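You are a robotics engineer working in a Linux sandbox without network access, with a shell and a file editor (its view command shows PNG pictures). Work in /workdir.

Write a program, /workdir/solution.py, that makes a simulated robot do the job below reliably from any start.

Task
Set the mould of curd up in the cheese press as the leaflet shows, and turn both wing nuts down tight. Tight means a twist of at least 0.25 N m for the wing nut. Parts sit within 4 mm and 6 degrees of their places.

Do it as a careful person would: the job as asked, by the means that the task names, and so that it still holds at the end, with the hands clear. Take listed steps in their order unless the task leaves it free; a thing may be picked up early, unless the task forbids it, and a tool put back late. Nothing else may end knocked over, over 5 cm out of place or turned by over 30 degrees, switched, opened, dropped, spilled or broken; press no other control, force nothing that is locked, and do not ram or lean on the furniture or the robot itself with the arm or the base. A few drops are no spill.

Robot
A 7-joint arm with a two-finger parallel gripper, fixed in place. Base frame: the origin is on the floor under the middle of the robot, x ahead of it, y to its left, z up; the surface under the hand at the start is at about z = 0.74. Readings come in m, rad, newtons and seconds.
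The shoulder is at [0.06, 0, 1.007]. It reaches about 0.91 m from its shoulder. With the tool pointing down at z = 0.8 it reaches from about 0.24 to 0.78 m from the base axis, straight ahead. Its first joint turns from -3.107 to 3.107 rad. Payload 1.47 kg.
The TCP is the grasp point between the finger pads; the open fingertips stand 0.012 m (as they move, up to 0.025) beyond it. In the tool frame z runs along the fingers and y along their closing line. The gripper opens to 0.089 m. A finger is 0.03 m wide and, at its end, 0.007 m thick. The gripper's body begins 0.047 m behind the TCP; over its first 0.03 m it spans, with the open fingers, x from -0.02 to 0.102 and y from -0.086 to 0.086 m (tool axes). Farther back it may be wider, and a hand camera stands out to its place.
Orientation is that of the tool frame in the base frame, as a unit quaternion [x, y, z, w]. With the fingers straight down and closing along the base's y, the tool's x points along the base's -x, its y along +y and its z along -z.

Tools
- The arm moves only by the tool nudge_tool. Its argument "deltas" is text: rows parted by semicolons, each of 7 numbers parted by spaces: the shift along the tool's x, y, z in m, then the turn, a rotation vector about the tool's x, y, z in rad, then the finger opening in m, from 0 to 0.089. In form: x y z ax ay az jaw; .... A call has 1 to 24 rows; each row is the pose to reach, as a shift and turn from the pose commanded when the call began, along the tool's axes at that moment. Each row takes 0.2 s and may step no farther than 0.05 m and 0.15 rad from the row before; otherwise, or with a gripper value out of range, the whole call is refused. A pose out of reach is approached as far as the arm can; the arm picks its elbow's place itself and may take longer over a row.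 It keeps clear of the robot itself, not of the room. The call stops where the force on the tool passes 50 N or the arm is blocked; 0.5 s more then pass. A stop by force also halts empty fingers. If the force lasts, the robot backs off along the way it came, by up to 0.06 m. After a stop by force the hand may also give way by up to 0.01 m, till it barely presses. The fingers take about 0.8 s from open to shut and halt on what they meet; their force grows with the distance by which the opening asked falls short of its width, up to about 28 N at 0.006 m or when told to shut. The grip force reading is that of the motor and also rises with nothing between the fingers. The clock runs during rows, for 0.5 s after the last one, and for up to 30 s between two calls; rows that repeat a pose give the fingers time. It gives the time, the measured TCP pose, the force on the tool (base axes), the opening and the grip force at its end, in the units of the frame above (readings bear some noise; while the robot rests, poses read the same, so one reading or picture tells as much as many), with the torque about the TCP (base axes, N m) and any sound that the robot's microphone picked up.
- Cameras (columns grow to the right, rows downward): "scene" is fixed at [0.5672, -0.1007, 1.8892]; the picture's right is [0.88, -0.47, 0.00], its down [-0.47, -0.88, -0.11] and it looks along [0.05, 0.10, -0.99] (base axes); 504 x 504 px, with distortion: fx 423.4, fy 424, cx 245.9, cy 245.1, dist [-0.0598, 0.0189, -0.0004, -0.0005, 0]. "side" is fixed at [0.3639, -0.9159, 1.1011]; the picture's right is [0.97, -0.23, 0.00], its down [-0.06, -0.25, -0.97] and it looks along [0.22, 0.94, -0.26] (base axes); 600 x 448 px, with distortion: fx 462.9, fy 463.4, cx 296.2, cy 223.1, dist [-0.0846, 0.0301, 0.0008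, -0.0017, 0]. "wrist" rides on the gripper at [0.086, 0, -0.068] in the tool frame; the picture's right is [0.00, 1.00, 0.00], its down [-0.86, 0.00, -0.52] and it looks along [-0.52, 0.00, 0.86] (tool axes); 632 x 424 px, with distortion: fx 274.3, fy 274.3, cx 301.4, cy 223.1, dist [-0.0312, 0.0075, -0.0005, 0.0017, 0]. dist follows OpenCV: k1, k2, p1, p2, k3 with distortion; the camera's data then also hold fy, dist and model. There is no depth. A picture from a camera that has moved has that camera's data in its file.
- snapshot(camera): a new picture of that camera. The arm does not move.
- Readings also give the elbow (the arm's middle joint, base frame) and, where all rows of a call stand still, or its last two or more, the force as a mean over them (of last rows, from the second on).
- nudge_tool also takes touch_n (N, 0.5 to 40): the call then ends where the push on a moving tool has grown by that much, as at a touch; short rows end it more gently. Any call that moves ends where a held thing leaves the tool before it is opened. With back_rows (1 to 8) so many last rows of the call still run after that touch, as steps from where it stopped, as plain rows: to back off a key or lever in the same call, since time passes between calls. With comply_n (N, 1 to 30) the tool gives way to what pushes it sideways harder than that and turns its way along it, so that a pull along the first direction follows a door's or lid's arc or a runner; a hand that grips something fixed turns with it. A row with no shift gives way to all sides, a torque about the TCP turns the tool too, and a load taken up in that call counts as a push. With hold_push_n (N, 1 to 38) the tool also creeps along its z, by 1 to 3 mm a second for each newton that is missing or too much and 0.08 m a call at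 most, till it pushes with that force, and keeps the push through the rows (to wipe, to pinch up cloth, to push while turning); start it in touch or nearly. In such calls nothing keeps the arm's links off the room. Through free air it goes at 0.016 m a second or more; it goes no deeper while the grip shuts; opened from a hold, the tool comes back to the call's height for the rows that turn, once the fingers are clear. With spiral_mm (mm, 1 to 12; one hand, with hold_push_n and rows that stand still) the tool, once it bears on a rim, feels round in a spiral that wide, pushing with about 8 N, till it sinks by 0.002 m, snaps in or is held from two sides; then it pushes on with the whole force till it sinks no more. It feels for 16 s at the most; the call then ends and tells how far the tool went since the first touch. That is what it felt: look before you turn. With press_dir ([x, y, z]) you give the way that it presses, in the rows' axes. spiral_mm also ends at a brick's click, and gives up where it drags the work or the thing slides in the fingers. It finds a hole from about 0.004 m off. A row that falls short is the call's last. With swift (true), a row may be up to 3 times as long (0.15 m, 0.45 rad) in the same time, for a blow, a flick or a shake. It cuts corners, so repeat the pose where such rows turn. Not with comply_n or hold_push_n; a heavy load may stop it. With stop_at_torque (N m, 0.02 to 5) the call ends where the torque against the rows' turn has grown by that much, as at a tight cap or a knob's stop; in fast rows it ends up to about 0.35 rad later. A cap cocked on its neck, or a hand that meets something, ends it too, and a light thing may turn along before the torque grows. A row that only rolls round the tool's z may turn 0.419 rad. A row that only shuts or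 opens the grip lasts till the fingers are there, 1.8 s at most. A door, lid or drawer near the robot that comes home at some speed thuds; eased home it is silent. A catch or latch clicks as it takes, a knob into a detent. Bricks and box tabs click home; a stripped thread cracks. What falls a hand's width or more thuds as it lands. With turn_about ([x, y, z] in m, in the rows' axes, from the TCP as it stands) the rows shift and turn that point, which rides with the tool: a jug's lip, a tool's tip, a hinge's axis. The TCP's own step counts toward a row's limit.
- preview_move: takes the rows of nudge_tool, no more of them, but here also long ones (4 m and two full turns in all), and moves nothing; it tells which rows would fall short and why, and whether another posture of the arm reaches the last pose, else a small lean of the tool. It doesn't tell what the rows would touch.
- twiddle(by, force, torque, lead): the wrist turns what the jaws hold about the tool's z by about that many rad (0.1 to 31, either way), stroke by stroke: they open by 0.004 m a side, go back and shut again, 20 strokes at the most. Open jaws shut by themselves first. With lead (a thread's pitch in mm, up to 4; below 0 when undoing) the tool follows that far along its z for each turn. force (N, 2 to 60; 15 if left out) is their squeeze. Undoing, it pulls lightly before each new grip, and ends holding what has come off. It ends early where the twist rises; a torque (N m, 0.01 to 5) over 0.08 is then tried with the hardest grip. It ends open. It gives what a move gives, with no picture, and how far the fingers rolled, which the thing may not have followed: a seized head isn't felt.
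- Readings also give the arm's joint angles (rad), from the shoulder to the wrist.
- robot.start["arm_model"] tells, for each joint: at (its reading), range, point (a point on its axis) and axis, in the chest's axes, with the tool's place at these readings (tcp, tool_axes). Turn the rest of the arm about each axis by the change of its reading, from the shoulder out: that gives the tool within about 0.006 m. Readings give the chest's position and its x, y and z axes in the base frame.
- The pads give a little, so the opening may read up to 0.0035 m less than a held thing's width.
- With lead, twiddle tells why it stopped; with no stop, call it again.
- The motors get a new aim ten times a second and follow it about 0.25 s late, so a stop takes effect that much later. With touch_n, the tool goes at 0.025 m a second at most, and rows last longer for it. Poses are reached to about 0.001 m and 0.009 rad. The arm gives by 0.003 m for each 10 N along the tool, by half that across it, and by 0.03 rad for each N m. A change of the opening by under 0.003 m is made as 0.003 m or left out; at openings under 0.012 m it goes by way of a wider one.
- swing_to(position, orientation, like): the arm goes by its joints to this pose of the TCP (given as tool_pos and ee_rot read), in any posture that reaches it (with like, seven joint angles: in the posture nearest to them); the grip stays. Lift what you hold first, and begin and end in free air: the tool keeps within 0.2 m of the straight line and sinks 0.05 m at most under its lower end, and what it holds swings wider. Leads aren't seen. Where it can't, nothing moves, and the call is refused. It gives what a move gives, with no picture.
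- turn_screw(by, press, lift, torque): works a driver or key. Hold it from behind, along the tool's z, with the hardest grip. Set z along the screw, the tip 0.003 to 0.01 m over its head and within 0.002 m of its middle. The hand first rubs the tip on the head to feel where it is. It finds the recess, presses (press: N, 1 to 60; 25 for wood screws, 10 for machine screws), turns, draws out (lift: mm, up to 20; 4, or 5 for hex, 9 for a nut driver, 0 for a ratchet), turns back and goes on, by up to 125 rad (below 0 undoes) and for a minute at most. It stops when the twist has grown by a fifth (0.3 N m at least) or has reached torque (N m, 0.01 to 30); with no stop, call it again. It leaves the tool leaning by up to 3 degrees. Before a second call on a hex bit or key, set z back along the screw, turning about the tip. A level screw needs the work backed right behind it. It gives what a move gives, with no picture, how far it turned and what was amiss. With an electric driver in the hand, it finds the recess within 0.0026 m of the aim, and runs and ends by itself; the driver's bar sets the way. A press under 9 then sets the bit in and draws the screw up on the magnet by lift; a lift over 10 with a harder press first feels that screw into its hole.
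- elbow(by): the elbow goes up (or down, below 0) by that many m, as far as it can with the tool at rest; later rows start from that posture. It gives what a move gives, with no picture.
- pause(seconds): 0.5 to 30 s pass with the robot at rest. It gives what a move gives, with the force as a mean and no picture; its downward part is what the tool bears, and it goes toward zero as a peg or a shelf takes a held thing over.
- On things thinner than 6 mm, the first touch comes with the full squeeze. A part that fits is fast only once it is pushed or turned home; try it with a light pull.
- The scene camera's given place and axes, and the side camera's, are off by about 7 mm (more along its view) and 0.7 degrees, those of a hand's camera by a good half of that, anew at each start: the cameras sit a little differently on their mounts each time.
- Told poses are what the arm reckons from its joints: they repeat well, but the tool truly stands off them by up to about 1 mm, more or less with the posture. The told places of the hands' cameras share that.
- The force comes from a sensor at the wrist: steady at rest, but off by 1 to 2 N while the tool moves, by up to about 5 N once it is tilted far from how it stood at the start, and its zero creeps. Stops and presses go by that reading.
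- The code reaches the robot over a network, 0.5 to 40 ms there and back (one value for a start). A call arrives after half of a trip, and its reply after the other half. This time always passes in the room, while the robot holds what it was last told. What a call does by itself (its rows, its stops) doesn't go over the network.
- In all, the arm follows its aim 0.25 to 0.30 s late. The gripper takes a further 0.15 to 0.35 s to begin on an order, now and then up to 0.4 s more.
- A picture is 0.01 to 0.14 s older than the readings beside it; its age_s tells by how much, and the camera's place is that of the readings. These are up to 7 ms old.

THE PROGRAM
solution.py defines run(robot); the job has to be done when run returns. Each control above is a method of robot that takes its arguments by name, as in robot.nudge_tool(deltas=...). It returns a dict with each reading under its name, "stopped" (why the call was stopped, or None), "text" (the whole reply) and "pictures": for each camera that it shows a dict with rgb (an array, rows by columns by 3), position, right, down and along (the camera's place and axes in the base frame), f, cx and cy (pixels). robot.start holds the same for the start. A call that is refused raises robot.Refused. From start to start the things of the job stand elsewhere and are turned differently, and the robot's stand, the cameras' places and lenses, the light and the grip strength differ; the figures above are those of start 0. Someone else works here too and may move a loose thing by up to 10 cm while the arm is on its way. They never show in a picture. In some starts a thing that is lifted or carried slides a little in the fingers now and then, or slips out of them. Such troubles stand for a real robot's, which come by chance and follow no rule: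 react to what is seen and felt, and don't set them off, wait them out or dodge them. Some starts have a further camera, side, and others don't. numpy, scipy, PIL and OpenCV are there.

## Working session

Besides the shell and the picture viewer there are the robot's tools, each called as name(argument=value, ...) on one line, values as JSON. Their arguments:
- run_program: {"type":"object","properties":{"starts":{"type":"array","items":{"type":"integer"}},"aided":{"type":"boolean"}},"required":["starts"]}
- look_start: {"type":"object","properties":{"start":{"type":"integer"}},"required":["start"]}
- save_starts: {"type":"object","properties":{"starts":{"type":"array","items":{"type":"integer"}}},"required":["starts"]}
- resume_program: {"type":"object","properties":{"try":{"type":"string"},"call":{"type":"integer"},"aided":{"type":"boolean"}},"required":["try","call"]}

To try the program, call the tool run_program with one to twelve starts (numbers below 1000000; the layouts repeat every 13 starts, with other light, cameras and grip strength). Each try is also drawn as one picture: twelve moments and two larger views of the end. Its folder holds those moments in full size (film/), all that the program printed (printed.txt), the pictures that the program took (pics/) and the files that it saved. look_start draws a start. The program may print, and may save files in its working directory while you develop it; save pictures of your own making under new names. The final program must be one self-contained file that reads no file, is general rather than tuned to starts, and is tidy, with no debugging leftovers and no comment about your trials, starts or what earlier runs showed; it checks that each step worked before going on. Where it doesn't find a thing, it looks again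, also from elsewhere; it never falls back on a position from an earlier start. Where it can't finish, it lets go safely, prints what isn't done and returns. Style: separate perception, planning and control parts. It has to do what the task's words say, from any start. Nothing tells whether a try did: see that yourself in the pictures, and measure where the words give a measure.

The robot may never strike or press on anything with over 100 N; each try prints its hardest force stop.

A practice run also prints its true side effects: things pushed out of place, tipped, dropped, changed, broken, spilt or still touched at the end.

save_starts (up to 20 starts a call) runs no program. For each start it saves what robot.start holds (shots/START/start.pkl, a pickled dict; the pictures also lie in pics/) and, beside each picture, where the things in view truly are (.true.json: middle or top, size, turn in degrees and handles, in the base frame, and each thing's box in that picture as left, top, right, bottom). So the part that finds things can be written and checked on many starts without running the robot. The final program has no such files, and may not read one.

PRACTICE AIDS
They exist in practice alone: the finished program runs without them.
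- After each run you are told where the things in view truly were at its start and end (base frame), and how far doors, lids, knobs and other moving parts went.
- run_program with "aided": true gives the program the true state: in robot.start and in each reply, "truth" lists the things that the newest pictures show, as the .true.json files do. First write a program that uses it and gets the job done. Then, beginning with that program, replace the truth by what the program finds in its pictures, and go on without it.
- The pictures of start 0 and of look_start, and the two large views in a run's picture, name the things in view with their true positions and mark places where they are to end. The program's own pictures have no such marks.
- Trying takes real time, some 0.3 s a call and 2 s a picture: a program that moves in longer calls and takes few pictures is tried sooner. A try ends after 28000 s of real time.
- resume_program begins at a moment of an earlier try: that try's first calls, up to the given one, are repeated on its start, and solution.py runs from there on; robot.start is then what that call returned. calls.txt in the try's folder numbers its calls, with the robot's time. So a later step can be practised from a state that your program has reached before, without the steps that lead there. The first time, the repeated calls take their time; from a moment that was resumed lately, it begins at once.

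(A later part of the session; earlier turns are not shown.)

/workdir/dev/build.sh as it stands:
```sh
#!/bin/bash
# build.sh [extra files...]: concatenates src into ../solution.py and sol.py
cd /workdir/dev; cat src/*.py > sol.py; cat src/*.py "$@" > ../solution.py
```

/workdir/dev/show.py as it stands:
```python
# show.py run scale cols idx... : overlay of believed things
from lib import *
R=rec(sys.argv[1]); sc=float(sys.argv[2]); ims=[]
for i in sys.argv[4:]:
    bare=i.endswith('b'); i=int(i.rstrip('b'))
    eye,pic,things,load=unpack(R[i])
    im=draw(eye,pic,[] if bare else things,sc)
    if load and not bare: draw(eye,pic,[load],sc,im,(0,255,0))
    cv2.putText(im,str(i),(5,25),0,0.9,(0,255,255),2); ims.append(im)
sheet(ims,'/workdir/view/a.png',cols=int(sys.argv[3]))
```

```bash
cd /workdir/dev; ./build.sh; (python e7.py 0 1 2 3 4 5 6 > /tmp/a.txt 2>&1 &) ; python e7.py 7 8 9 10 11 12 > /tmp/b.txt 2>&1; sleep 30; cat /tmp/a.txt /tmp/b.txt | awk '/start|NO GRASP|missing|room 0|room -|room 1.00 0|Error|wing/' | cut -c1-150
```

```text
start 0 15
  whey cup     tilt  0 roll  0.1 -0.2 spare 187 225 room 1.00 1.00 0.1s | path 0.34 z0.86 room 0.35 0.1s
  whey tray    tilt 15 roll -0.6 -0.2 spare 131 271 room 1.00 1.00 0.0s | path 0.45 z0.86 room 1.00 0.3s | path 0.54 z0.86 room 1.00 0.7s
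  mould        tilt 45 roll  0.1 -0.2 spare 130 290 room 1.00 0.99 0.5s | path 0.48 z0.92 room 1.00 0.2s | path 0.50 z0.89 room 1.00 0.3s
  follower     tilt  0 roll -0.0  0.1 spare 317 118 room 1.00 0.87 0.4s | path 0.31 z0.93 room 1.00 0.1s | path 0.34 z0.93 room 1.00 0.2s
  pusher block tilt  5 roll  0.1 -1.2 spare 234 124 room 1.00 1.00 0.3s | path 0.51 z0.96 room 0.69 0.3s | path 0.46 z0.94 room 1.00 0.2s
  press bar    tilt  0 roll -1.4  1.4 spare 247  76 room 1.00 1.00 0.1s | path 0.46 z0.96 room 1.00 0.3s | path 0.52 z1.04 room 1.00 0.4s
  spring       tilt 20 roll  0.4 -0.0 spare 142 149 room 1.00 1.00 0.7s | path 0.44 z0.97 room 1.00 0.6s | path 0.38 z1.06 room 0.98 0.2s
  spring       tilt 20 roll -0.0 -0.0 spare 126 171 room 1.00 1.00 0.6s | path 0.52 z1.04 room 1.00 0.5s | path 0.32 z1.06 room 0.98 0.2s
  press bar    tilt  0 roll -1.0  1.4 spare 149  76 room 1.00 1.00 0.1s | path 0.38 z1.02 room 1.00 0.3s | path 0.52 z1.04 room 1.00 0.6s
  washer       tilt  0 roll -0.1 -0.0 spare  92  64 room 1.00 1.00 0.4s | path 0.45 z1.03 room 1.00 0.4s | path 0.51 z1.04 room 1.00 0.5s
  washer       tilt  0 roll  0.0 -0.0 spare  62  86 room 1.00 1.00 0.4s | path 0.53 z1.04 room 1.00 0.4s | path 0.38 z1.04 room 1.00 0.4s
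  wing nut     tilt  0 roll -0.9  1.3 spare  10  63 room 1.00 1.00 0.0s | path 0.37 z1.04 room 1.00 0.2s | path 0.62 z1.04 room 1.00 0.6s
  wing nut     NO GRASP
start 1 15
  whey cup     tilt  0 roll  0.1 -0.3 spare 299 173 room 1.00 1.00 0.1s | path 0.17 z0.86 room 0.35 0.1s
  whey tray    tilt 15 roll  0.1 -0.3 spare  95 217 room 1.00 1.00 0.0s | path 0.41 z0.86 room 1.00 0.3s | path 0.50 z0.86 room 1.00 0.7s
  mould        tilt 45 roll -0.1 -0.3 spare 139 237 room 1.00 0.99 0.4s | path 0.45 z0.92 room 1.00 0.2s | path 0.47 z0.89 room 1.00 0.3s
  follower     tilt  0 roll  0.1 -0.0 spare 205  72 room 1.00 0.87 0.3s | path 0.38 z0.93 room 1.00 0.1s | path 0.45 z0.93 room 1.00 0.2s
  pusher block tilt  5 roll -0.0  0.8 spare 183  86 room 1.00 0.96 0.3s | path 0.56 z0.96 room 0.69 0.3s | path 0.50 z0.94 room 1.00 0.2s
  press bar    tilt  0 roll  1.4  1.2 spare 367  29 room 1.00 1.00 0.1s | path 0.38 z0.96 room 1.00 0.2s | path 0.44 z1.04 room 1.00 0.3s
  spring       tilt 20 roll  0.6  0.1 spare  99  95 room 1.00 1.00 0.6s | path 0.37 z1.00 room 1.00 0.3s | path 0.37 z1.06 room 0.97 0.2s
  spring       tilt 20 roll -0.1  0.1 spare 109 138 room 1.00 1.00 0.6s | path 0.45 z1.02 room 1.00 0.3s | path 0.32 z1.06 room 1.00 0.3s
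  press bar    tilt  0 roll -1.1  1.2 spare 235  29 room 1.00 1.00 0.1s | path 0.38 z1.02 room 1.00 0.2s | path 0.50 z1.04 room 1.00 0.3s
  washer       tilt  5 roll -0.1  0.1 spare  92  34 room 1.00 1.00 0.4s | path 0.43 z1.03 room 1.00 0.4s | path 0.48 z1.04 room 1.00 0.5s
  washer       tilt  0 roll -0.0  0.1 spare  59  54 room 1.00 1.00 0.4s | path 0.51 z1.04 room 1.00 0.4s | path 0.35 z1.04 room 1.00 0.4s
  wing nut     tilt  0 roll -1.2  1.2 spare  32   9 room 1.00 1.00 0.0s | path 0.34 z1.04 room 1.00 0.1s | path 0.61 z1.04 room 1.00 0.8s
  wing nut     NO GRASP
start 2 14
  whey cup     tilt  0 roll  0.1  0.1 spare 283 214 room 1.00 1.00 0.1s | path 0.34 z0.86 room 0.35 0.1s
  whey tray    tilt 15 roll -0.3  0.1 spare 171 261 room 1.00 1.00 0.0s | path 0.41 z0.93 room 1.00 0.2s | path 0.62 z1.04 room 1.00 1.0s
  mould        tilt 45 roll -0.1  0.1 spare  87 280 room 1.00 0.99 0.4s | path 0.58 z0.92 room 1.00 0.4s | path 0.58 z0.89 room 1.00 0.5s
  follower     tilt  0 roll  0.1 -0.1 spare 241 107 room 1.00 0.87 0.3s | path 0.43 z0.93 room 1.00 0.2s | path 0.50 z0.93 room 1.00 0.3s
  pusher block tilt  5 roll  0.0 -0.9 spare 119 118 room 1.00 1.00 0.3s | path 0.71 z1.03 room 0.76 0.5s | path 0.60 z0.94 room 1.00 0.4s
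  press bar    tilt  0 roll -1.3 -1.4 spare 258  67 room 1.00 1.00 0.1s | path 0.44 z0.96 room 1.00 0.2s | path 0.46 z1.04 room 1.00 0.3s
  spring       tilt 20 roll -0.0 -0.0 spare 156 158 room 1.00 1.00 0.6s | path 0.34 z1.00 room 1.00 0.3s | path 0.44 z1.06 room 0.93 0.3s
  spring       tilt 20 roll  0.0 -0.0 spare 142 142 room 1.00 1.00 0.6s | path 0.50 z1.02 room 1.00 0.5s | path 0.34 z1.06 room 1.00 0.2s
  press bar    tilt  0 roll -1.1 -1.4 spare 167  67 room 1.00 1.00 0.1s | path 0.38 z1.02 room 1.00 0.3s | path 0.44 z1.04 room 1.00 0.4s
  washer       tilt  0 roll  0.0 -0.0 spare 106  73 room 1.00 1.00 0.4s | path 0.41 z1.03 room 1.00 0.3s | path 0.49 z1.04 room 1.00 0.5s
  washer       tilt  0 roll  0.1 -0.0 spare  86  57 room 1.00 1.00 0.4s | path 0.53 z1.04 room 1.00 0.3s | path 0.38 z1.04 room 1.00 0.3s
  wing nut     tilt  0 roll -1.1  1.5 spare  47  72 room 1.00 1.00 0.0s | path 0.36 z1.04 room 1.00 0.1s | path 0.60 z1.04 room 1.00 0.4s
  wing nut     tilt  0 roll -1.1 -1.3 spare  22  56 room 1.00 1.00 0.0s | path 0.55 z1.06 room 1.00 0.3s | path 0.37 z1.04 room 0.96 0.2s
start 3 15
  whey cup     tilt  0 roll  0.0  0.1 spare 340 273 room 1.00 1.00 0.1s | path 0.27 z0.86 room 0.35 0.1s
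  whey tray    tilt 15 roll -0.5  0.1 spare 183 320 room 1.00 1.00 0.0s | path 0.48 z0.86 room 1.00 0.5s | path 0.62 z1.04 room 1.00 1.1s
  mould        tilt 45 roll -0.1  0.1 spare 134 339 room 1.00 0.99 0.5s | path 0.54 z0.92 room 1.00 0.3s | path 0.65 z0.89 room 1.00 0.9s
  follower     tilt  0 roll -0.1 -0.2 spare 228 164 room 1.00 0.87 0.3s | path 0.42 z0.93 room 1.00 0.2s | path 0.49 z0.94 room 1.00 0.4s
  pusher block tilt  5 roll  0.0 -1.0 spare  80 174 room 1.00 1.00 0.3s | path 0.63 z1.03 room 0.76 0.4s | path 0.55 z0.94 room 1.00 0.4s
  press bar    tilt  0 roll -1.4 -1.4 spare 287 120 room 1.00 1.00 0.1s | path 0.41 z0.96 room 1.00 0.2s | path 0.43 z1.04 room 1.00 0.3s
  spring       tilt 20 roll  0.1 -0.1 spare 138 206 room 1.00 1.00 0.6s | path 0.46 z1.04 room 1.00 0.7s | path 0.43 z1.06 room 1.00 0.2s
  spring       tilt 20 roll -0.1 -0.0 spare 118 195 room 1.00 1.00 0.7s | path 0.57 z1.04 room 1.00 0.6s | path 0.36 z1.06 room 1.00 0.2s
  press bar    tilt  0 roll -1.3 -1.4 spare 155 120 room 1.00 1.00 0.1s | path 0.41 z1.02 room 1.00 0.2s | path 0.48 z1.04 room 0.95 0.6s
  washer       tilt  0 roll  0.1 -0.1 spare  84 122 room 1.00 1.00 0.4s | path 0.36 z1.03 room 1.00 0.2s | path 0.55 z1.04 room 1.00 0.7s
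  washer       tilt  0 roll -0.0 -0.0 spare  58 111 room 1.00 1.00 0.4s | path 0.57 z1.04 room 1.00 0.4s | path 0.39 z1.04 room 1.00 0.2s
  wing nut     tilt  0 roll -1.0  1.5 spare  12 121 room 1.00 1.00 0.0s | path 0.39 z1.04 room 1.00 0.1s | path 0.66 z1.04 room 1.00 0.8s
  wing nut     NO GRASP
start 4 15
  whey cup     tilt  0 roll -0.1 -0.2 spare 303 206 room 1.00 1.00 0.2s | path 0.20 z0.86 room 0.35 0.1s
  whey tray    tilt 15 roll -0.2 -0.2 spare 160 252 room 1.00 1.00 0.0s | path 0.41 z0.86 room 1.00 0.3s | path 0.41 z0.86 room 1.00 0.4s
  mould        tilt 45 roll  0.1 -0.2 spare 140 272 room 1.00 0.99 0.4s | path 0.46 z0.92 room 1.00 0.2s | path 0.48 z0.89 room 1.00 0.3s
  follower     tilt  0 roll -0.0  0.1 spare 283 101 room 1.00 0.87 0.4s | path 0.31 z0.93 room 1.00 0.1s | path 0.38 z0.93 room 1.00 0.2s
  pusher block tilt  5 roll  0.1 -1.2 spare 110 106 room 1.00 1.00 0.3s | path 0.63 z0.99 room 0.71 0.3s | path 0.53 z0.94 room 1.00 0.2s
  press bar    tilt  0 roll -1.1  1.4 spare 279  59 room 1.00 1.00 0.1s | path 0.43 z0.96 room 1.00 0.3s | path 0.49 z1.04 room 1.00 0.3s
  spring       tilt 20 roll  0.1 -0.0 spare 114 132 room 1.00 1.00 0.6s | path 0.50 z0.97 room 1.00 0.7s | path 0.44 z1.06 room 1.00 0.2s
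  spring       tilt 20 roll  0.1 -0.0 spare 105 156 room 1.00 1.00 0.6s | path 0.48 z1.04 room 1.00 0.5s | path 0.30 z1.06 room 1.00 0.3s
  press bar    tilt  0 roll -1.1  1.4 spare 171  59 room 1.00 1.00 0.1s | path 0.40 z1.02 room 1.00 0.2s | path 0.54 z1.04 room 1.00 0.7s
  washer       tilt  0 roll -0.1 -0.0 spare  75  46 room 1.00 1.00 0.4s | path 0.49 z1.03 room 1.00 0.4s | path 0.55 z1.04 room 1.00 0.7s
  washer       tilt  0 roll  0.1 -0.0 spare  66  71 room 1.00 1.00 0.4s | path 0.46 z1.04 room 1.00 0.4s | path 0.31 z1.04 room 1.00 0.2s
  wing nut     tilt  0 roll -1.5  1.3 spare  75  45 room 1.00 1.00 0.0s | path 0.33 z1.04 room 1.00 0.1s | path 0.62 z1.04 room 1.00 0.8s
  wing nut     tilt  0 roll  1.6  1.5 spare  31  70 room 1.00 1.00 0.0s | path 0.54 z1.06 room 1.00 0.3s | path 0.36 z1.04 room 0.97 0.2s
start 5 15
  whey cup     tilt  0 roll  0.1 -0.5 spare 144 243 room 1.00 1.00 0.1s | path 0.35 z0.86 room 0.35 0.2s
  whey tray    tilt 15 roll -0.5 -0.4 spare 131 285 room 1.00 1.00 0.0s | path 0.40 z0.86 room 1.00 0.2s | path 0.44 z0.86 room 1.00 0.4s
  mould        tilt 45 roll  0.1 -0.4 spare  69 305 room 1.00 0.99 0.3s | path 0.53 z0.88 room 1.00 0.3s | path 0.51 z0.89 room 1.00 0.3s
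  follower     tilt  0 roll  0.1 -0.1 spare 234 142 room 1.00 0.87 0.4s | path 0.28 z0.93 room 1.00 0.1s | path 0.38 z0.93 room 1.00 0.3s
  pusher block tilt  5 roll  0.1  0.7 spare  56 157 room 1.00 0.96 0.3s | path 0.60 z0.96 room 0.69 0.5s | path 0.50 z0.94 room 1.00 0.2s
  press bar    tilt  0 roll -0.6  1.1 spare 221  93 room 1.00 1.00 0.1s | path 0.53 z0.96 room 1.00 0.4s | path 0.56 z1.04 room 1.00 0.7s
  spring       tilt 20 roll  0.0  0.0 spare 136 155 room 1.00 1.00 0.6s | path 0.28 z0.97 room 1.00 0.1s | path 0.39 z1.06 room 0.99 0.2s
  spring       tilt 20 roll  0.1  0.0 spare 130 208 room 1.00 1.00 0.6s | path 0.46 z1.02 room 1.00 0.4s | path 0.33 z1.06 room 1.00 0.3s
  press bar    tilt  0 roll -1.2  1.1 spare 143  93 room 1.00 1.00 0.1s | path 0.40 z1.02 room 1.00 0.3s | path 0.52 z1.04 room 1.00 0.6s
  washer       tilt  0 roll  0.1  0.0 spare  91  70 room 1.00 1.00 0.4s | path 0.38 z1.03 room 1.00 0.2s | path 0.44 z1.04 room 1.00 0.3s
  washer       tilt  0 roll -0.1  0.0 spare  82 124 room 1.00 1.00 0.4s | path 0.46 z1.04 room 1.00 0.2s | path 0.37 z1.04 room 1.00 0.4s
  wing nut     tilt  0 roll -1.3  1.1 spare  59  69 room 1.00 1.00 0.0s | path 0.37 z1.04 room 1.00 0.1s | path 0.56 z1.04 room 1.00 0.4s
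  wing nut     tilt  0 roll -1.3  1.3 spare  26 123 room 1.00 1.00 0.0s | path 0.47 z1.06 room 1.00 0.1s | path 0.38 z1.04 room 1.00 0.3s
start 6 15
  whey cup     tilt  0 roll  0.1 -0.1 spare 199 259 room 1.00 1.00 0.1s | path 0.37 z0.86 room 0.35 0.2s
  whey tray    tilt 15 roll -0.6 -0.1 spare 129 306 room 1.00 1.00 0.0s | path 0.47 z0.86 room 1.00 0.4s | path 0.65 z1.04 room 1.00 1.0s
  mould        tilt 45 roll -0.1 -0.1 spare 132 325 room 1.00 0.99 0.4s | path 0.51 z0.92 room 1.00 0.3s | path 0.56 z0.89 room 1.00 0.5s
  follower     tilt  0 roll  0.1  0.2 spare 288 151 room 1.00 0.87 0.3s | path 0.30 z0.93 room 1.00 0.1s | path 0.40 z0.93 room 1.00 0.3s
  pusher block tilt  5 roll -0.0 -1.2 spare  55 157 room 1.00 1.00 0.3s | path 0.69 z1.03 room 0.70 0.6s | path 0.58 z0.94 room 0.98 0.4s
  press bar    tilt  0 roll -1.3  1.4 spare 310 107 room 1.00 1.00 0.1s | path 0.42 z0.96 room 1.00 0.2s | path 0.48 z1.04 room 1.00 0.3s
  spring       tilt 20 roll  0.4  0.0 spare 136 182 room 1.00 1.00 0.7s | path 0.34 z0.97 room 0.93 0.3s | path 0.40 z1.06 room 1.00 0.2s
  spring       tilt 20 roll -0.1  0.0 spare 133 196 room 1.00 1.00 0.7s | path 0.53 z1.04 room 1.00 0.6s | path 0.33 z1.06 room 1.00 0.3s
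  press bar    tilt  0 roll -0.8  1.4 spare 191 107 room 1.00 1.00 0.1s | path 0.39 z1.02 room 1.00 0.3s | path 0.53 z1.04 room 1.00 0.6s
  washer       tilt  0 roll -0.1  0.0 spare  95  97 room 1.00 1.00 0.4s | path 0.45 z1.03 room 1.00 0.4s | path 0.51 z1.04 room 1.00 0.5s
  washer       tilt  0 roll -0.0  0.0 spare  83 113 room 1.00 1.00 0.4s | path 0.53 z1.04 room 1.00 0.4s | path 0.37 z1.04 room 1.00 0.4s
  wing nut     tilt  0 roll -1.2  1.3 spare  55  96 room 1.00 1.00 0.0s | path 0.36 z1.04 room 1.00 0.2s | path 0.63 z1.04 room 1.00 0.7s
  wing nut     tilt  0 roll -1.3 -1.5 spare  24 111 room 1.00 1.00 0.0s | path 0.50 z1.06 room 0.99 0.2s | path 0.37 z1.04 room 0.97 0.2s
start 7 15
  whey cup     tilt  0 roll -0.0 -0.1 spare 349 259 room 1.00 1.00 0.2s | path 0.21 z0.86 room 0.35 0.1s
  whey tray    tilt 15 roll -0.8 -0.1 spare 125 306 room 1.00 1.00 0.0s | path 0.45 z0.93 room 1.00 0.2s | path 0.57 z0.86 room 1.00 0.7s
  mould        tilt 45 roll  0.1 -0.1 spare  93 325 room 1.00 0.99 0.4s | path 0.55 z0.92 room 1.00 0.3s | path 0.60 z0.89 room 1.00 0.6s
  follower     tilt  0 roll  0.1  0.1 spare 157 151 room 1.00 0.87 0.3s | path 0.41 z0.93 room 1.00 0.2s | path 0.48 z0.94 room 1.00 0.5s
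  pusher block tilt  5 roll -0.0 -1.2 spare 254 157 room 1.00 1.00 0.3s | path 0.48 z0.96 room 0.69 0.2s | path 0.44 z0.94 room 1.00 0.2s
  press bar    tilt  0 roll -0.5  1.4 spare 336 107 room 1.00 1.00 0.1s | path 0.38 z0.96 room 0.95 0.2s | path 0.47 z1.04 room 1.00 0.3s
  spring       tilt 20 roll -0.0 -0.0 spare 143 181 room 1.00 1.00 0.7s | path 0.35 z0.97 room 1.00 0.3s | path 0.41 z1.06 room 1.00 0.2s
  spring       tilt 20 roll  0.1  0.0 spare 127 197 room 1.00 1.00 0.7s | path 0.54 z1.04 room 1.00 0.5s | path 0.34 z1.06 room 1.00 0.3s
  press bar    tilt  0 roll -0.9  1.4 spare 145 107 room 1.00 1.00 0.1s | path 0.42 z1.02 room 1.00 0.3s | path 0.54 z1.04 room 1.00 0.7s
  washer       tilt  0 roll  0.0 -0.0 spare  92  97 room 1.00 1.00 0.4s | path 0.45 z1.03 room 1.00 0.4s | path 0.52 z1.04 room 1.00 0.5s
  washer       tilt  0 roll  0.1  0.0 spare  71 114 room 1.00 1.00 0.4s | path 0.52 z1.04 room 1.00 0.4s | path 0.37 z1.04 room 0.95 0.2s
  wing nut     tilt  0 roll -1.1  1.3 spare  30  96 room 1.00 1.00 0.0s | path 0.39 z1.04 room 1.00 0.2s | path 0.64 z1.04 room 1.00 0.7s
  wing nut     tilt  0 roll -1.1 -1.5 spare   7 113 room 1.00 1.00 0.0s | path 0.51 z1.06 room 1.00 0.2s | path 0.38 z1.04 room 0.99 0.2s
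start 8 15
  whey cup     tilt  0 roll  0.1 -0.1 spare 340 248 room 1.00 1.00 0.1s | path 0.25 z0.86 room 0.35 0.1s
  whey tray    tilt 15 roll -1.0 -0.1 spare  32 295 room 1.00 1.00 0.0s | path 0.46 z0.93 room 1.00 0.3s | path 0.65 z1.04 room 1.00 1.1s
  mould        tilt 45 roll  0.0 -0.1 spare 156 314 room 1.00 0.99 0.5s | path 0.49 z0.92 room 1.00 0.3s | path 0.53 z0.89 room 1.00 0.6s
  follower     tilt 10 roll -0.1 -0.1 spare 151 187 room 1.00 0.74 0.4s | path 0.38 z0.93 room 1.00 0.3s | path 0.42 z0.93 room 1.00 0.4s
  pusher block tilt  5 roll -0.1 -1.2 spare 178 147 room 1.00 1.00 0.3s | path 0.44 z0.94 room -0.24 0.1s | path 0.53 z0.94 room 1.00 0.2s
  press bar    tilt  0 roll -0.7  1.4 spare 348  98 room 1.00 1.00 0.1s | path 0.33 z0.96 room 1.00 0.1s | path 0.43 z1.04 room 1.00 0.3s
  spring       tilt 20 roll  0.2  0.0 spare 170 172 room 1.00 1.00 0.7s | path 0.45 z0.97 room 1.00 0.6s | path 0.39 z1.06 room 0.99 0.2s
  spring       tilt 20 roll  0.0  0.0 spare 158 187 room 1.00 1.00 0.7s | path 0.52 z1.04 room 1.00 0.5s | path 0.31 z1.06 room 0.96 0.2s
  press bar    tilt  0 roll -1.2  1.4 spare 200  98 room 1.00 1.00 0.1s | path 0.39 z1.02 room 0.62 0.2s | path 0.55 z1.04 room 0.83 0.7s
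  washer       tilt  0 roll -0.0  0.0 spare 122  88 room 1.00 1.00 0.5s | path 0.45 z1.03 room 1.00 0.5s | path 0.50 z1.04 room 1.00 0.6s
  washer       tilt  0 roll  0.1  0.0 spare 104 103 room 1.00 1.00 0.4s | path 0.54 z1.04 room 1.00 0.5s | path 0.37 z1.04 room 1.00 0.3s
  wing nut     tilt  0 roll -1.1  1.3 spare  68  87 room 1.00 1.00 0.0s | path 0.35 z1.04 room 1.00 0.1s | path 0.64 z1.04 room 1.00 0.8s
  wing nut     tilt  0 roll -1.2 -1.5 spare  41 102 room 1.00 1.00 0.0s | path 0.55 z1.06 room 1.00 0.3s | path 0.39 z1.04 room 1.00 0.3s
start 9 13
  whey cup     tilt  0 roll  0.0 -0.1 spare 221 190 room 1.00 1.00 0.1s | path 0.30 z0.86 room 0.35 0.1s
  whey tray    tilt 15 roll -0.1 -0.1 spare 145 237 room 1.00 1.00 0.0s | path 0.40 z0.86 room 1.00 0.3s | path 0.50 z0.86 room 1.00 0.7s
  mould        tilt 45 roll -0.1 -0.0 spare 143 256 room 1.00 0.99 0.4s | path 0.45 z0.92 room 1.00 0.2s | path 0.48 z0.89 room 1.00 0.3s
  follower     tilt  0 roll  0.1  0.2 spare 174  84 room 1.00 0.87 0.3s | path 0.40 z0.93 room 1.00 0.1s | path 0.52 z0.93 room 1.00 0.3s
  pusher block tilt  5 roll  0.1 -1.1 spare  94  92 room 1.00 1.00 0.3s | path 0.72 z1.03 room 0.70 0.6s | path 0.59 z0.94 room 1.00 0.3s
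  press bar    tilt  0 roll -1.3  1.5 spare 240  46 room 1.00 1.00 0.1s | path 0.44 z0.96 room 1.00 0.2s | path 0.50 z1.04 room 1.00 0.3s
  spring       tilt 20 roll  0.1  0.1 spare 143 124 room 1.00 1.00 0.6s | path 0.45 z0.97 room 1.00 0.5s | path 0.44 z1.06 room 1.00 0.4s
  spring       tilt 20 roll -0.1  0.1 spare 137 131 room 1.00 1.00 0.6s | path 0.51 z1.02 room 1.00 0.5s | path 0.33 z1.06 room 1.00 0.2s
  press bar    tilt  0 roll -1.1  1.5 spare 159  46 room 1.00 1.00 0.1s | path 0.38 z1.02 room 1.00 0.2s | path 0.50 z1.04 room 0.94 0.4s
  washer       tilt  0 roll  0.1  0.1 spare  97  39 room 1.00 1.00 0.4s | path 0.41 z1.03 room 1.00 0.3s | path 0.50 z1.04 room 1.00 0.5s
  washer       tilt  0 roll -0.1  0.1 spare  89  46 room 1.00 1.00 0.4s | path 0.52 z1.04 room 1.00 0.3s | path 0.37 z1.04 room 1.00 0.2s
  wing nut     tilt  0 roll -1.2  1.4 spare  65  38 room 1.00 1.00 0.0s | path 0.35 z1.04 room 1.00 0.1s | path 0.60 z1.04 room 1.00 0.4s
  wing nut     tilt  0 roll -1.3 -1.5 spare  32  45 room 1.00 1.00 0.0s | path 0.55 z1.06 room 0.89 0.3s | path 0.38 z1.04 room 1.00 0.2s
start 10 15
  whey cup     tilt  0 roll -0.0 -0.4 spare 181 206 room 1.00 1.00 0.1s | path 0.29 z0.86 room 0.35 0.1s
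  whey tray    tilt 15 roll -0.3 -0.4 spare 154 249 room 1.00 1.00 0.0s | path 0.36 z0.86 room 1.00 0.2s | path 0.40 z0.86 room 1.00 0.3s
  mould        tilt 45 roll -0.1 -0.4 spare  60 269 room 1.00 0.99 0.3s | path 0.47 z0.92 room 1.00 0.2s | path 0.50 z0.89 room 1.00 0.3s
  follower     tilt  0 roll -0.0 -0.1 spare 117 105 room 1.00 0.87 0.3s | path 0.35 z0.93 room 1.00 0.1s | path 0.47 z0.93 room 1.00 0.3s
  pusher block tilt  5 roll  0.1  0.7 spare  39 121 room 1.00 0.96 0.3s | path 0.61 z0.99 room 0.71 0.5s | path 0.52 z0.94 room 1.00 0.2s
  press bar    tilt  0 roll  1.4  1.2 spare 332  59 room 1.00 1.00 0.1s | path 0.36 z0.96 room 1.00 0.2s | path 0.42 z1.04 room 1.00 0.4s
  spring       tilt 20 roll -0.1  0.0 spare 135 123 room 1.00 1.00 0.6s | path 0.35 z0.97 room 1.00 0.3s | path 0.40 z1.06 room 1.00 0.2s
  spring       tilt 20 roll -0.0  0.0 spare 124 174 room 1.00 1.00 0.7s | path 0.49 z1.02 room 0.98 0.4s | path 0.34 z1.06 room 1.00 0.3s
  press bar    tilt  0 roll -1.2  1.2 spare 185  59 room 1.00 1.00 0.1s | path 0.39 z1.02 room 0.68 0.2s | path 0.56 z1.04 room 1.00 0.7s
  washer       tilt  0 roll -0.0  0.0 spare  87  37 room 1.00 1.00 0.4s | path 0.45 z1.03 room 1.00 0.4s | path 0.49 z1.04 room 1.00 0.5s
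  washer       tilt  0 roll  0.1  0.0 spare  71  89 room 1.00 1.00 0.4s | path 0.52 z1.04 room 1.00 0.4s | path 0.37 z1.04 room 0.96 0.3s
  wing nut     tilt  0 roll -1.1  1.1 spare  37  36 room 1.00 1.00 0.0s | path 0.37 z1.04 room 1.00 0.1s | path 0.62 z1.04 room 1.00 0.6s
  wing nut     tilt  0 roll -1.2  1.3 spare  10  88 room 1.00 1.00 0.0s | path 0.50 z1.06 room 1.00 0.2s | path 0.39 z1.04 room 1.00 0.2s
start 11 15
  whey cup     tilt  0 roll  0.0 -0.4 spare 279 193 room 1.00 1.00 0.1s | path 0.22 z0.86 room 0.35 0.1s
  whey tray    tilt 15 roll -0.2 -0.4 spare 153 237 room 1.00 1.00 0.0s | path 0.36 z0.86 room 1.00 0.2s | path 0.43 z0.90 room 1.00 0.5s
  mould        tilt 45 roll -0.0 -0.3 spare 125 257 room 1.00 0.99 0.4s | path 0.44 z0.92 room 1.00 0.2s | path 0.47 z0.89 room 1.00 0.3s
  follower     tilt  0 roll -0.1 -0.1 spare 163  92 room 1.00 0.87 0.4s | path 0.35 z0.93 room 1.00 0.1s | path 0.45 z0.93 room 1.00 0.3s
  pusher block tilt  5 roll -0.1  0.7 spare 160 106 room 1.00 0.96 0.3s | path 0.55 z0.96 room 0.69 0.3s | path 0.49 z0.94 room 1.00 0.2s
  press bar    tilt  0 roll -0.7  1.2 spare 224  47 room 1.00 1.00 0.1s | path 0.53 z0.96 room 1.00 0.4s | path 0.53 z1.04 room 1.00 0.4s
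  spring       tilt 20 roll  0.4  0.1 spare 168 113 room 1.00 1.00 0.6s | path 0.44 z0.97 room 1.00 0.6s | path 0.46 z1.06 room 1.00 0.4s
  spring       tilt 20 roll -0.0  0.1 spare 151 158 room 1.00 1.00 0.7s | path 0.46 z1.02 room 1.00 0.3s | path 0.33 z1.06 room 1.00 0.3s
  press bar    tilt  0 roll -1.2  1.2 spare 165  47 room 1.00 1.00 0.1s | path 0.38 z1.02 room 1.00 0.3s | path 0.52 z1.04 room 1.00 0.7s
  washer       tilt  0 roll -0.0  0.1 spare 118  28 room 1.00 1.00 0.4s | path 0.46 z1.03 room 1.00 0.4s | path 0.51 z1.04 room 1.00 0.6s
  washer       tilt  0 roll  0.1  0.1 spare  86  74 room 1.00 1.00 0.4s | path 0.56 z1.04 room 1.00 0.5s | path 0.38 z1.04 room 1.00 0.4s
  wing nut     tilt  0 roll -0.9  1.1 spare  32  27 room 1.00 1.00 0.0s | path 0.35 z1.04 room 1.00 0.1s | path 0.63 z1.04 room 1.00 0.7s
  wing nut     tilt  0 roll -1.0  1.4 spare  17  73 room 1.00 1.00 0.0s | path 0.49 z1.06 room 1.00 0.2s | path 0.36 z1.04 room 0.99 0.2s
start 12 15
  whey cup     tilt  0 roll  0.0 -0.1 spare 191 163 room 1.00 1.00 0.1s | path 0.29 z0.86 room 0.35 0.1s
  whey tray    tilt 15 roll -0.5 -0.1 spare 112 210 room 1.00 1.00 0.0s | path 0.43 z0.86 room 1.00 0.3s | path 0.42 z0.86 room 1.00 0.3s
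  mould        tilt 45 roll -0.1 -0.1 spare 156 229 room 1.00 0.99 0.4s | path 0.43 z0.92 room 1.00 0.2s | path 0.46 z0.89 room 1.00 0.2s
  follower     tilt  0 roll  0.0  0.2 spare 281  58 room 1.00 0.87 0.3s | path 0.37 z0.93 room 1.00 0.1s | path 0.40 z0.93 room 1.00 0.2s
  pusher block tilt  5 roll -0.0 -1.2 spare 108  65 room 1.00 1.00 0.3s | path 0.62 z0.99 room 0.71 0.3s | path 0.52 z0.94 room 1.00 0.2s
  press bar    tilt  0 roll -1.1 -1.6 spare 344  25 room 1.00 1.00 0.1s | path 0.45 z0.96 room 1.00 0.1s | path 0.50 z1.04 room 1.00 0.3s
  spring       tilt 20 roll -0.1  0.0 spare 106  97 room 1.00 1.00 0.5s | path 0.42 z1.00 room 1.00 0.3s | path 0.51 z1.06 room 0.93 0.4s
  spring       tilt 20 roll  0.1  0.0 spare  99 112 room 1.00 1.00 0.5s | path 0.45 z1.02 room 0.83 0.3s | path 0.32 z1.06 room 1.00 0.2s
  press bar    tilt  0 roll  1.5 -1.6 spare 194  25 room 1.00 1.00 0.1s | path 0.35 z1.02 room 0.98 0.1s | path 0.45 z1.04 room 1.00 0.4s
  washer       tilt  5 roll -0.0  0.0 spare  87  35 room 1.00 1.00 0.4s | path 0.44 z1.03 room 1.00 0.3s | path 0.55 z1.04 room 1.00 0.5s
  washer       tilt  0 roll -0.1  0.0 spare  60  26 room 1.00 1.00 0.4s | path 0.49 z1.04 room 1.00 0.5s | path 0.33 z1.04 room 1.00 0.2s
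  wing nut     tilt  0 roll -1.5  1.3 spare  60  10 room 1.00 1.00 0.0s | path 0.36 z1.04 room 1.00 0.1s | path 0.61 z1.04 room 1.00 0.4s
  wing nut     tilt  0 roll -1.5 -1.5 spare  18  25 room 1.00 1.00 0.0s | path 0.63 z1.06 room 1.00 0.3s | path 0.38 z1.04 room 0.98 0.2s
```

```bash
cd /workdir/runs; grep -H ' cpu ' */log.txt; ls -l --time-style=full-iso 008_start*/printed.txt 005_start*/printed.txt | awk '{print $7,$9}'; grep -B7 -A2 'left the' 008_start0/log.txt 007_start1/log.txt 006_start0/log.txt | sed 's/ J \[[^]]*\]//' | cut -c1-210
```

```text
006_start0/log.txt:[31] cpu 19 real 55
007_start1/log.txt:[26] cpu 18 real 53
007_start5/log.txt:[176] cpu 27 real 227
008_start0/log.txt:[122] cpu 24 real 168
008_start1/log.txt:[69] cpu 22 real 106
008_start5/log.txt:[271] cpu 34 real 352
009_start5/log.txt:[305] cpu 3 real 343
010_start5/log.txt:[509] cpu 7 real 2153
011_start5/log.txt:[436] cpu 4 real 806
21:19:27.609156998 005_start0/printed.txt
21:19:27.941157012 005_start1/printed.txt
21:19:02.141155924 005_start10/printed.txt
21:19:28.333157028 005_start11/printed.txt
21:19:03.229155970 005_start12/printed.txt
21:18:52.221155505 005_start2/printed.txt
21:19:16.377156524 005_start3/printed.txt
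21:19:16.261156519 005_start4/printed.txt
21:19:15.409156483 005_start5/printed.txt
21:19:04.569156026 005_start6/printed.txt
21:19:26.405156947 005_start7/printed.txt
21:19:03.365155975 005_start8/printed.txt
21:40:20.629209848 008_start0/printed.txt
21:39:18.315462248 008_start1/printed.txt
21:43:25.057217627 008_start5/printed.txt
008_start0/log.txt-[118]     nudge 1  -> [444.7 336.7 790. ] F [0.4 0.4 0. ] M [-3.  7.  0.] gap 66.0 t 189 
008_start0/log.txt-[118] settled [ 0.3 -0.   0. ] r[-0.  -0.1  0.2]
008_start0/log.txt-[119]     nudge 1  -> [444.7 336.6 789.9] F [0.1 0.2 0.1] M [-3.  4.  1.] gap 50.0 t 190 
008_start0/log.txt-[120] pic 25
008_start0/log.txt-[120] confirm pusher block True 0.86 d [ 0.3 -0.1  0. ]  err[ 0.1 -0.4  0.1]
008_start0/log.txt-[121]     nudge 5  -> [445.3 336.8 851.9] F [ 0.2  0.3 -0.4] M [-5.  4.  1.] gap 50.0 t 192 
008_start0/log.txt-[121] path [array([445., 337., 882.]), array([646.,  11., 949.]), array([646.,  11., 949.])] room 0.97 0.1s
008_start0/log.txt:[122]     nudge 19  -> [558.4 150.7 920.7] F [-0.1  0.6 -0.1] M [-6.  0. -1.] gap 42.2 t 195 STOP stopped in row 12: the held thing left the tool; the command heard: thud
008_start0/log.txt:[122] MISHAP the arm was stopped on its way (stopped in row 12: the held thing left the tool; the commanded pose is now the measured one)
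008_start0/log.txt-[122] Traceback (most recent call last):
008_start0/log.txt-  File "solution.py", line 1313, in run
--
008_start0/log.txt-    self.travel(aim(self.planner.HOVER))
008_start0/log.txt-    ~~~~~~~~~~~^^^^^^^^^^^^^^^^^^^^^^^^^
008_start0/log.txt-  File "solution.py", line 1124, in travel
008_start0/log.txt-    self.arm.go(*way, stride=0.025 if self.load else 0.035)
008_start0/log.txt-    ~~~~~~~~~~~^^^^^^^^^^^^^^^^^^^^^^^^^^^^^^^^^^^^^^^^^^^^
008_start0/log.txt-  File "solution.py", line 1064, in go
008_start0/log.txt-    raise Mishap(f"the arm was stopped on its way ({stopped})")
008_start0/log.txt:<run_path>.Mishap: the arm was stopped on its way (stopped in row 12: the held thing left the tool; the commanded pose is now the measured one)
008_start0/log.txt-
008_start0/log.txt-[122] cpu 24 real 168
--
007_start1/log.txt-[22]     nudge 1  -> [475.7  66.4 775.6] F [-0.4 -0.3 -0.3] M [ 6. -9.  1.] gap 60.8 t 52 
007_start1/log.txt-[22] settled [0.1 0.4 0. ] r[-0.  0.  0.]
007_start1/log.txt-[23]     nudge 1  -> [475.7  66.3 775.6] F [-0.5 -0.1  0. ] M [  2. -10.   1.] gap 44.4 t 54 
007_start1/log.txt-[24] pic 8
007_start1/log.txt-[24] confirm whey cup True 0.66 d [-0.   0.5  0. ]  err[ 0.3 -0.3 -0.4]
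007_start1/log.txt-[25]     nudge 5  -> [475.2  65.8 841. ] F [-0.5 -0.3 -0.7] M [  5. -11.   1.] gap 44.4 t 56 
007_start1/log.txt-[25] path [array([475.,  66., 868.]), array([508.,  64., 868.]), array([604.,  37., 822.])] room 0.35 0.0s
007_start1/log.txt:[26]     nudge 14  -> [512.   63.5 865.7] F [-1.2  0.  -0.1] M [  0. -17.   0.] gap 36.8 t 59 STOP stopped in row 10: the held thing left the tool; the command heard: thud
007_start1/log.txt:[26] MISHAP the arm was stopped on its way (stopped in row 10: the held thing left the tool; the commanded pose is now the measured one)
007_start1/log.txt-[26] Traceback (most recent call last):
007_start1/log.txt-  File "solution.py", line 1313, in run
--
007_start1/log.txt-    self.travel(aim(self.planner.HOVER))
007_start1/log.txt-    ~~~~~~~~~~~^^^^^^^^^^^^^^^^^^^^^^^^^
007_start1/log.txt-  File "solution.py", line 1124, in travel
007_start1/log.txt-    self.arm.go(*way, stride=0.025 if self.load else 0.035)
007_start1/log.txt-    ~~~~~~~~~~~^^^^^^^^^^^^^^^^^^^^^^^^^^^^^^^^^^^^^^^^^^^^
007_start1/log.txt-  File "solution.py", line 1064, in go
007_start1/log.txt-    raise Mishap(f"the arm was stopped on its way ({stopped})")
007_start1/log.txt:<run_path>.Mishap: the arm was stopped on its way (stopped in row 10: the held thing left the tool; the commanded pose is now the measured one)
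007_start1/log.txt-
007_start1/log.txt-[26] cpu 18 real 53
--
006_start0/log.txt-[26]     nudge 1  -> [544.4 222.6 775. ] F [0.3 0.3 0.1] M [-5.  3. -1.] gap 60.9 t 56 
006_start0/log.txt-[27]     nudge 1  -> [543.1 223.3 775. ] F [0.3 0.2 0. ] M [-4.  5. -1.] gap 60.9 t 57 
006_start0/log.txt-[28]     nudge 1  -> [543.1 223.3 775.1] F [0.3 0.1 0.1] M [-2.  5.  0.] gap 43.2 t 59 
006_start0/log.txt-[29] pic 8
006_start0/log.txt-[29] confirm whey cup True 0.63 d [0.1 1.  0. ]  err[-0.1 -0.1 -0.6]
006_start0/log.txt-[30]     nudge 5  -> [543.9 223.2 840.1] F [ 0.3  0.2 -0.3] M [-3.  6.  0.] gap 43.2 t 60 
006_start0/log.txt-[30] path [array([544., 223., 867.]), array([553.,  24., 867.]), array([553.,  24., 822.])] room 0.35 0.0s
006_start0/log.txt:[31]     nudge 12  -> [549.5  76.3 866.7] F [0.1 0.2 0.1] M [-3.  4. -1.] gap 36.4 t 63 STOP stopped in row 8: the held thing left the tool; the commande
006_start0/log.txt:[31] MISHAP the arm was stopped on its way (stopped in row 8: the held thing left the tool; the commanded pose is now the measured one)
006_start0/log.txt-[31] Traceback (most recent call last):
006_start0/log.txt-  File "solution.py", line 1311, in run
--
006_start0/log.txt-    self.travel(aim(self.planner.HOVER))
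006_start0/log.txt-    ~~~~~~~~~~~^^^^^^^^^^^^^^^^^^^^^^^^^
006_start0/log.txt-  File "solution.py", line 1122, in travel
006_start0/log.txt-    self.arm.go(*way, stride=0.025 if self.load else 0.035)
006_start0/log.txt-    ~~~~~~~~~~~^^^^^^^^^^^^^^^^^^^^^^^^^^^^^^^^^^^^^^^^^^^^
006_start0/log.txt-  File "solution.py", line 1064, in go
006_start0/log.txt-    raise Mishap(f"the arm was stopped on its way ({stopped})")
006_start0/log.txt:<run_path>.Mishap: the arm was stopped on its way (stopped in row 8: the held thing left the tool; the commanded pose is now the measured one)
006_start0/log.txt-
006_start0/log.txt-[31] cpu 19 real 55
```

```bash
cd /workdir/dev; grep -n 'pic\|=====' ../runs/011_start5/log.txt | head -20; python show.py 011_start5 1 2 4b 5b 8b 9b
```

```text
1:[254] ===== washer
5:[256] pic 0
20:[267] pic 1
25:[270] pic 2
39:[279] pic 3
47:[282] pic 4
59:[290] pic 5
65:[294] pic 6
114:[329] pic 7
121:[332] pic 8
133:[340] pic 9
139:[344] pic 10
191:[382] pic 11
213:[398] pic 12
235:[414] pic 13
250:[424] pic 14
267:[436] pic 15
```

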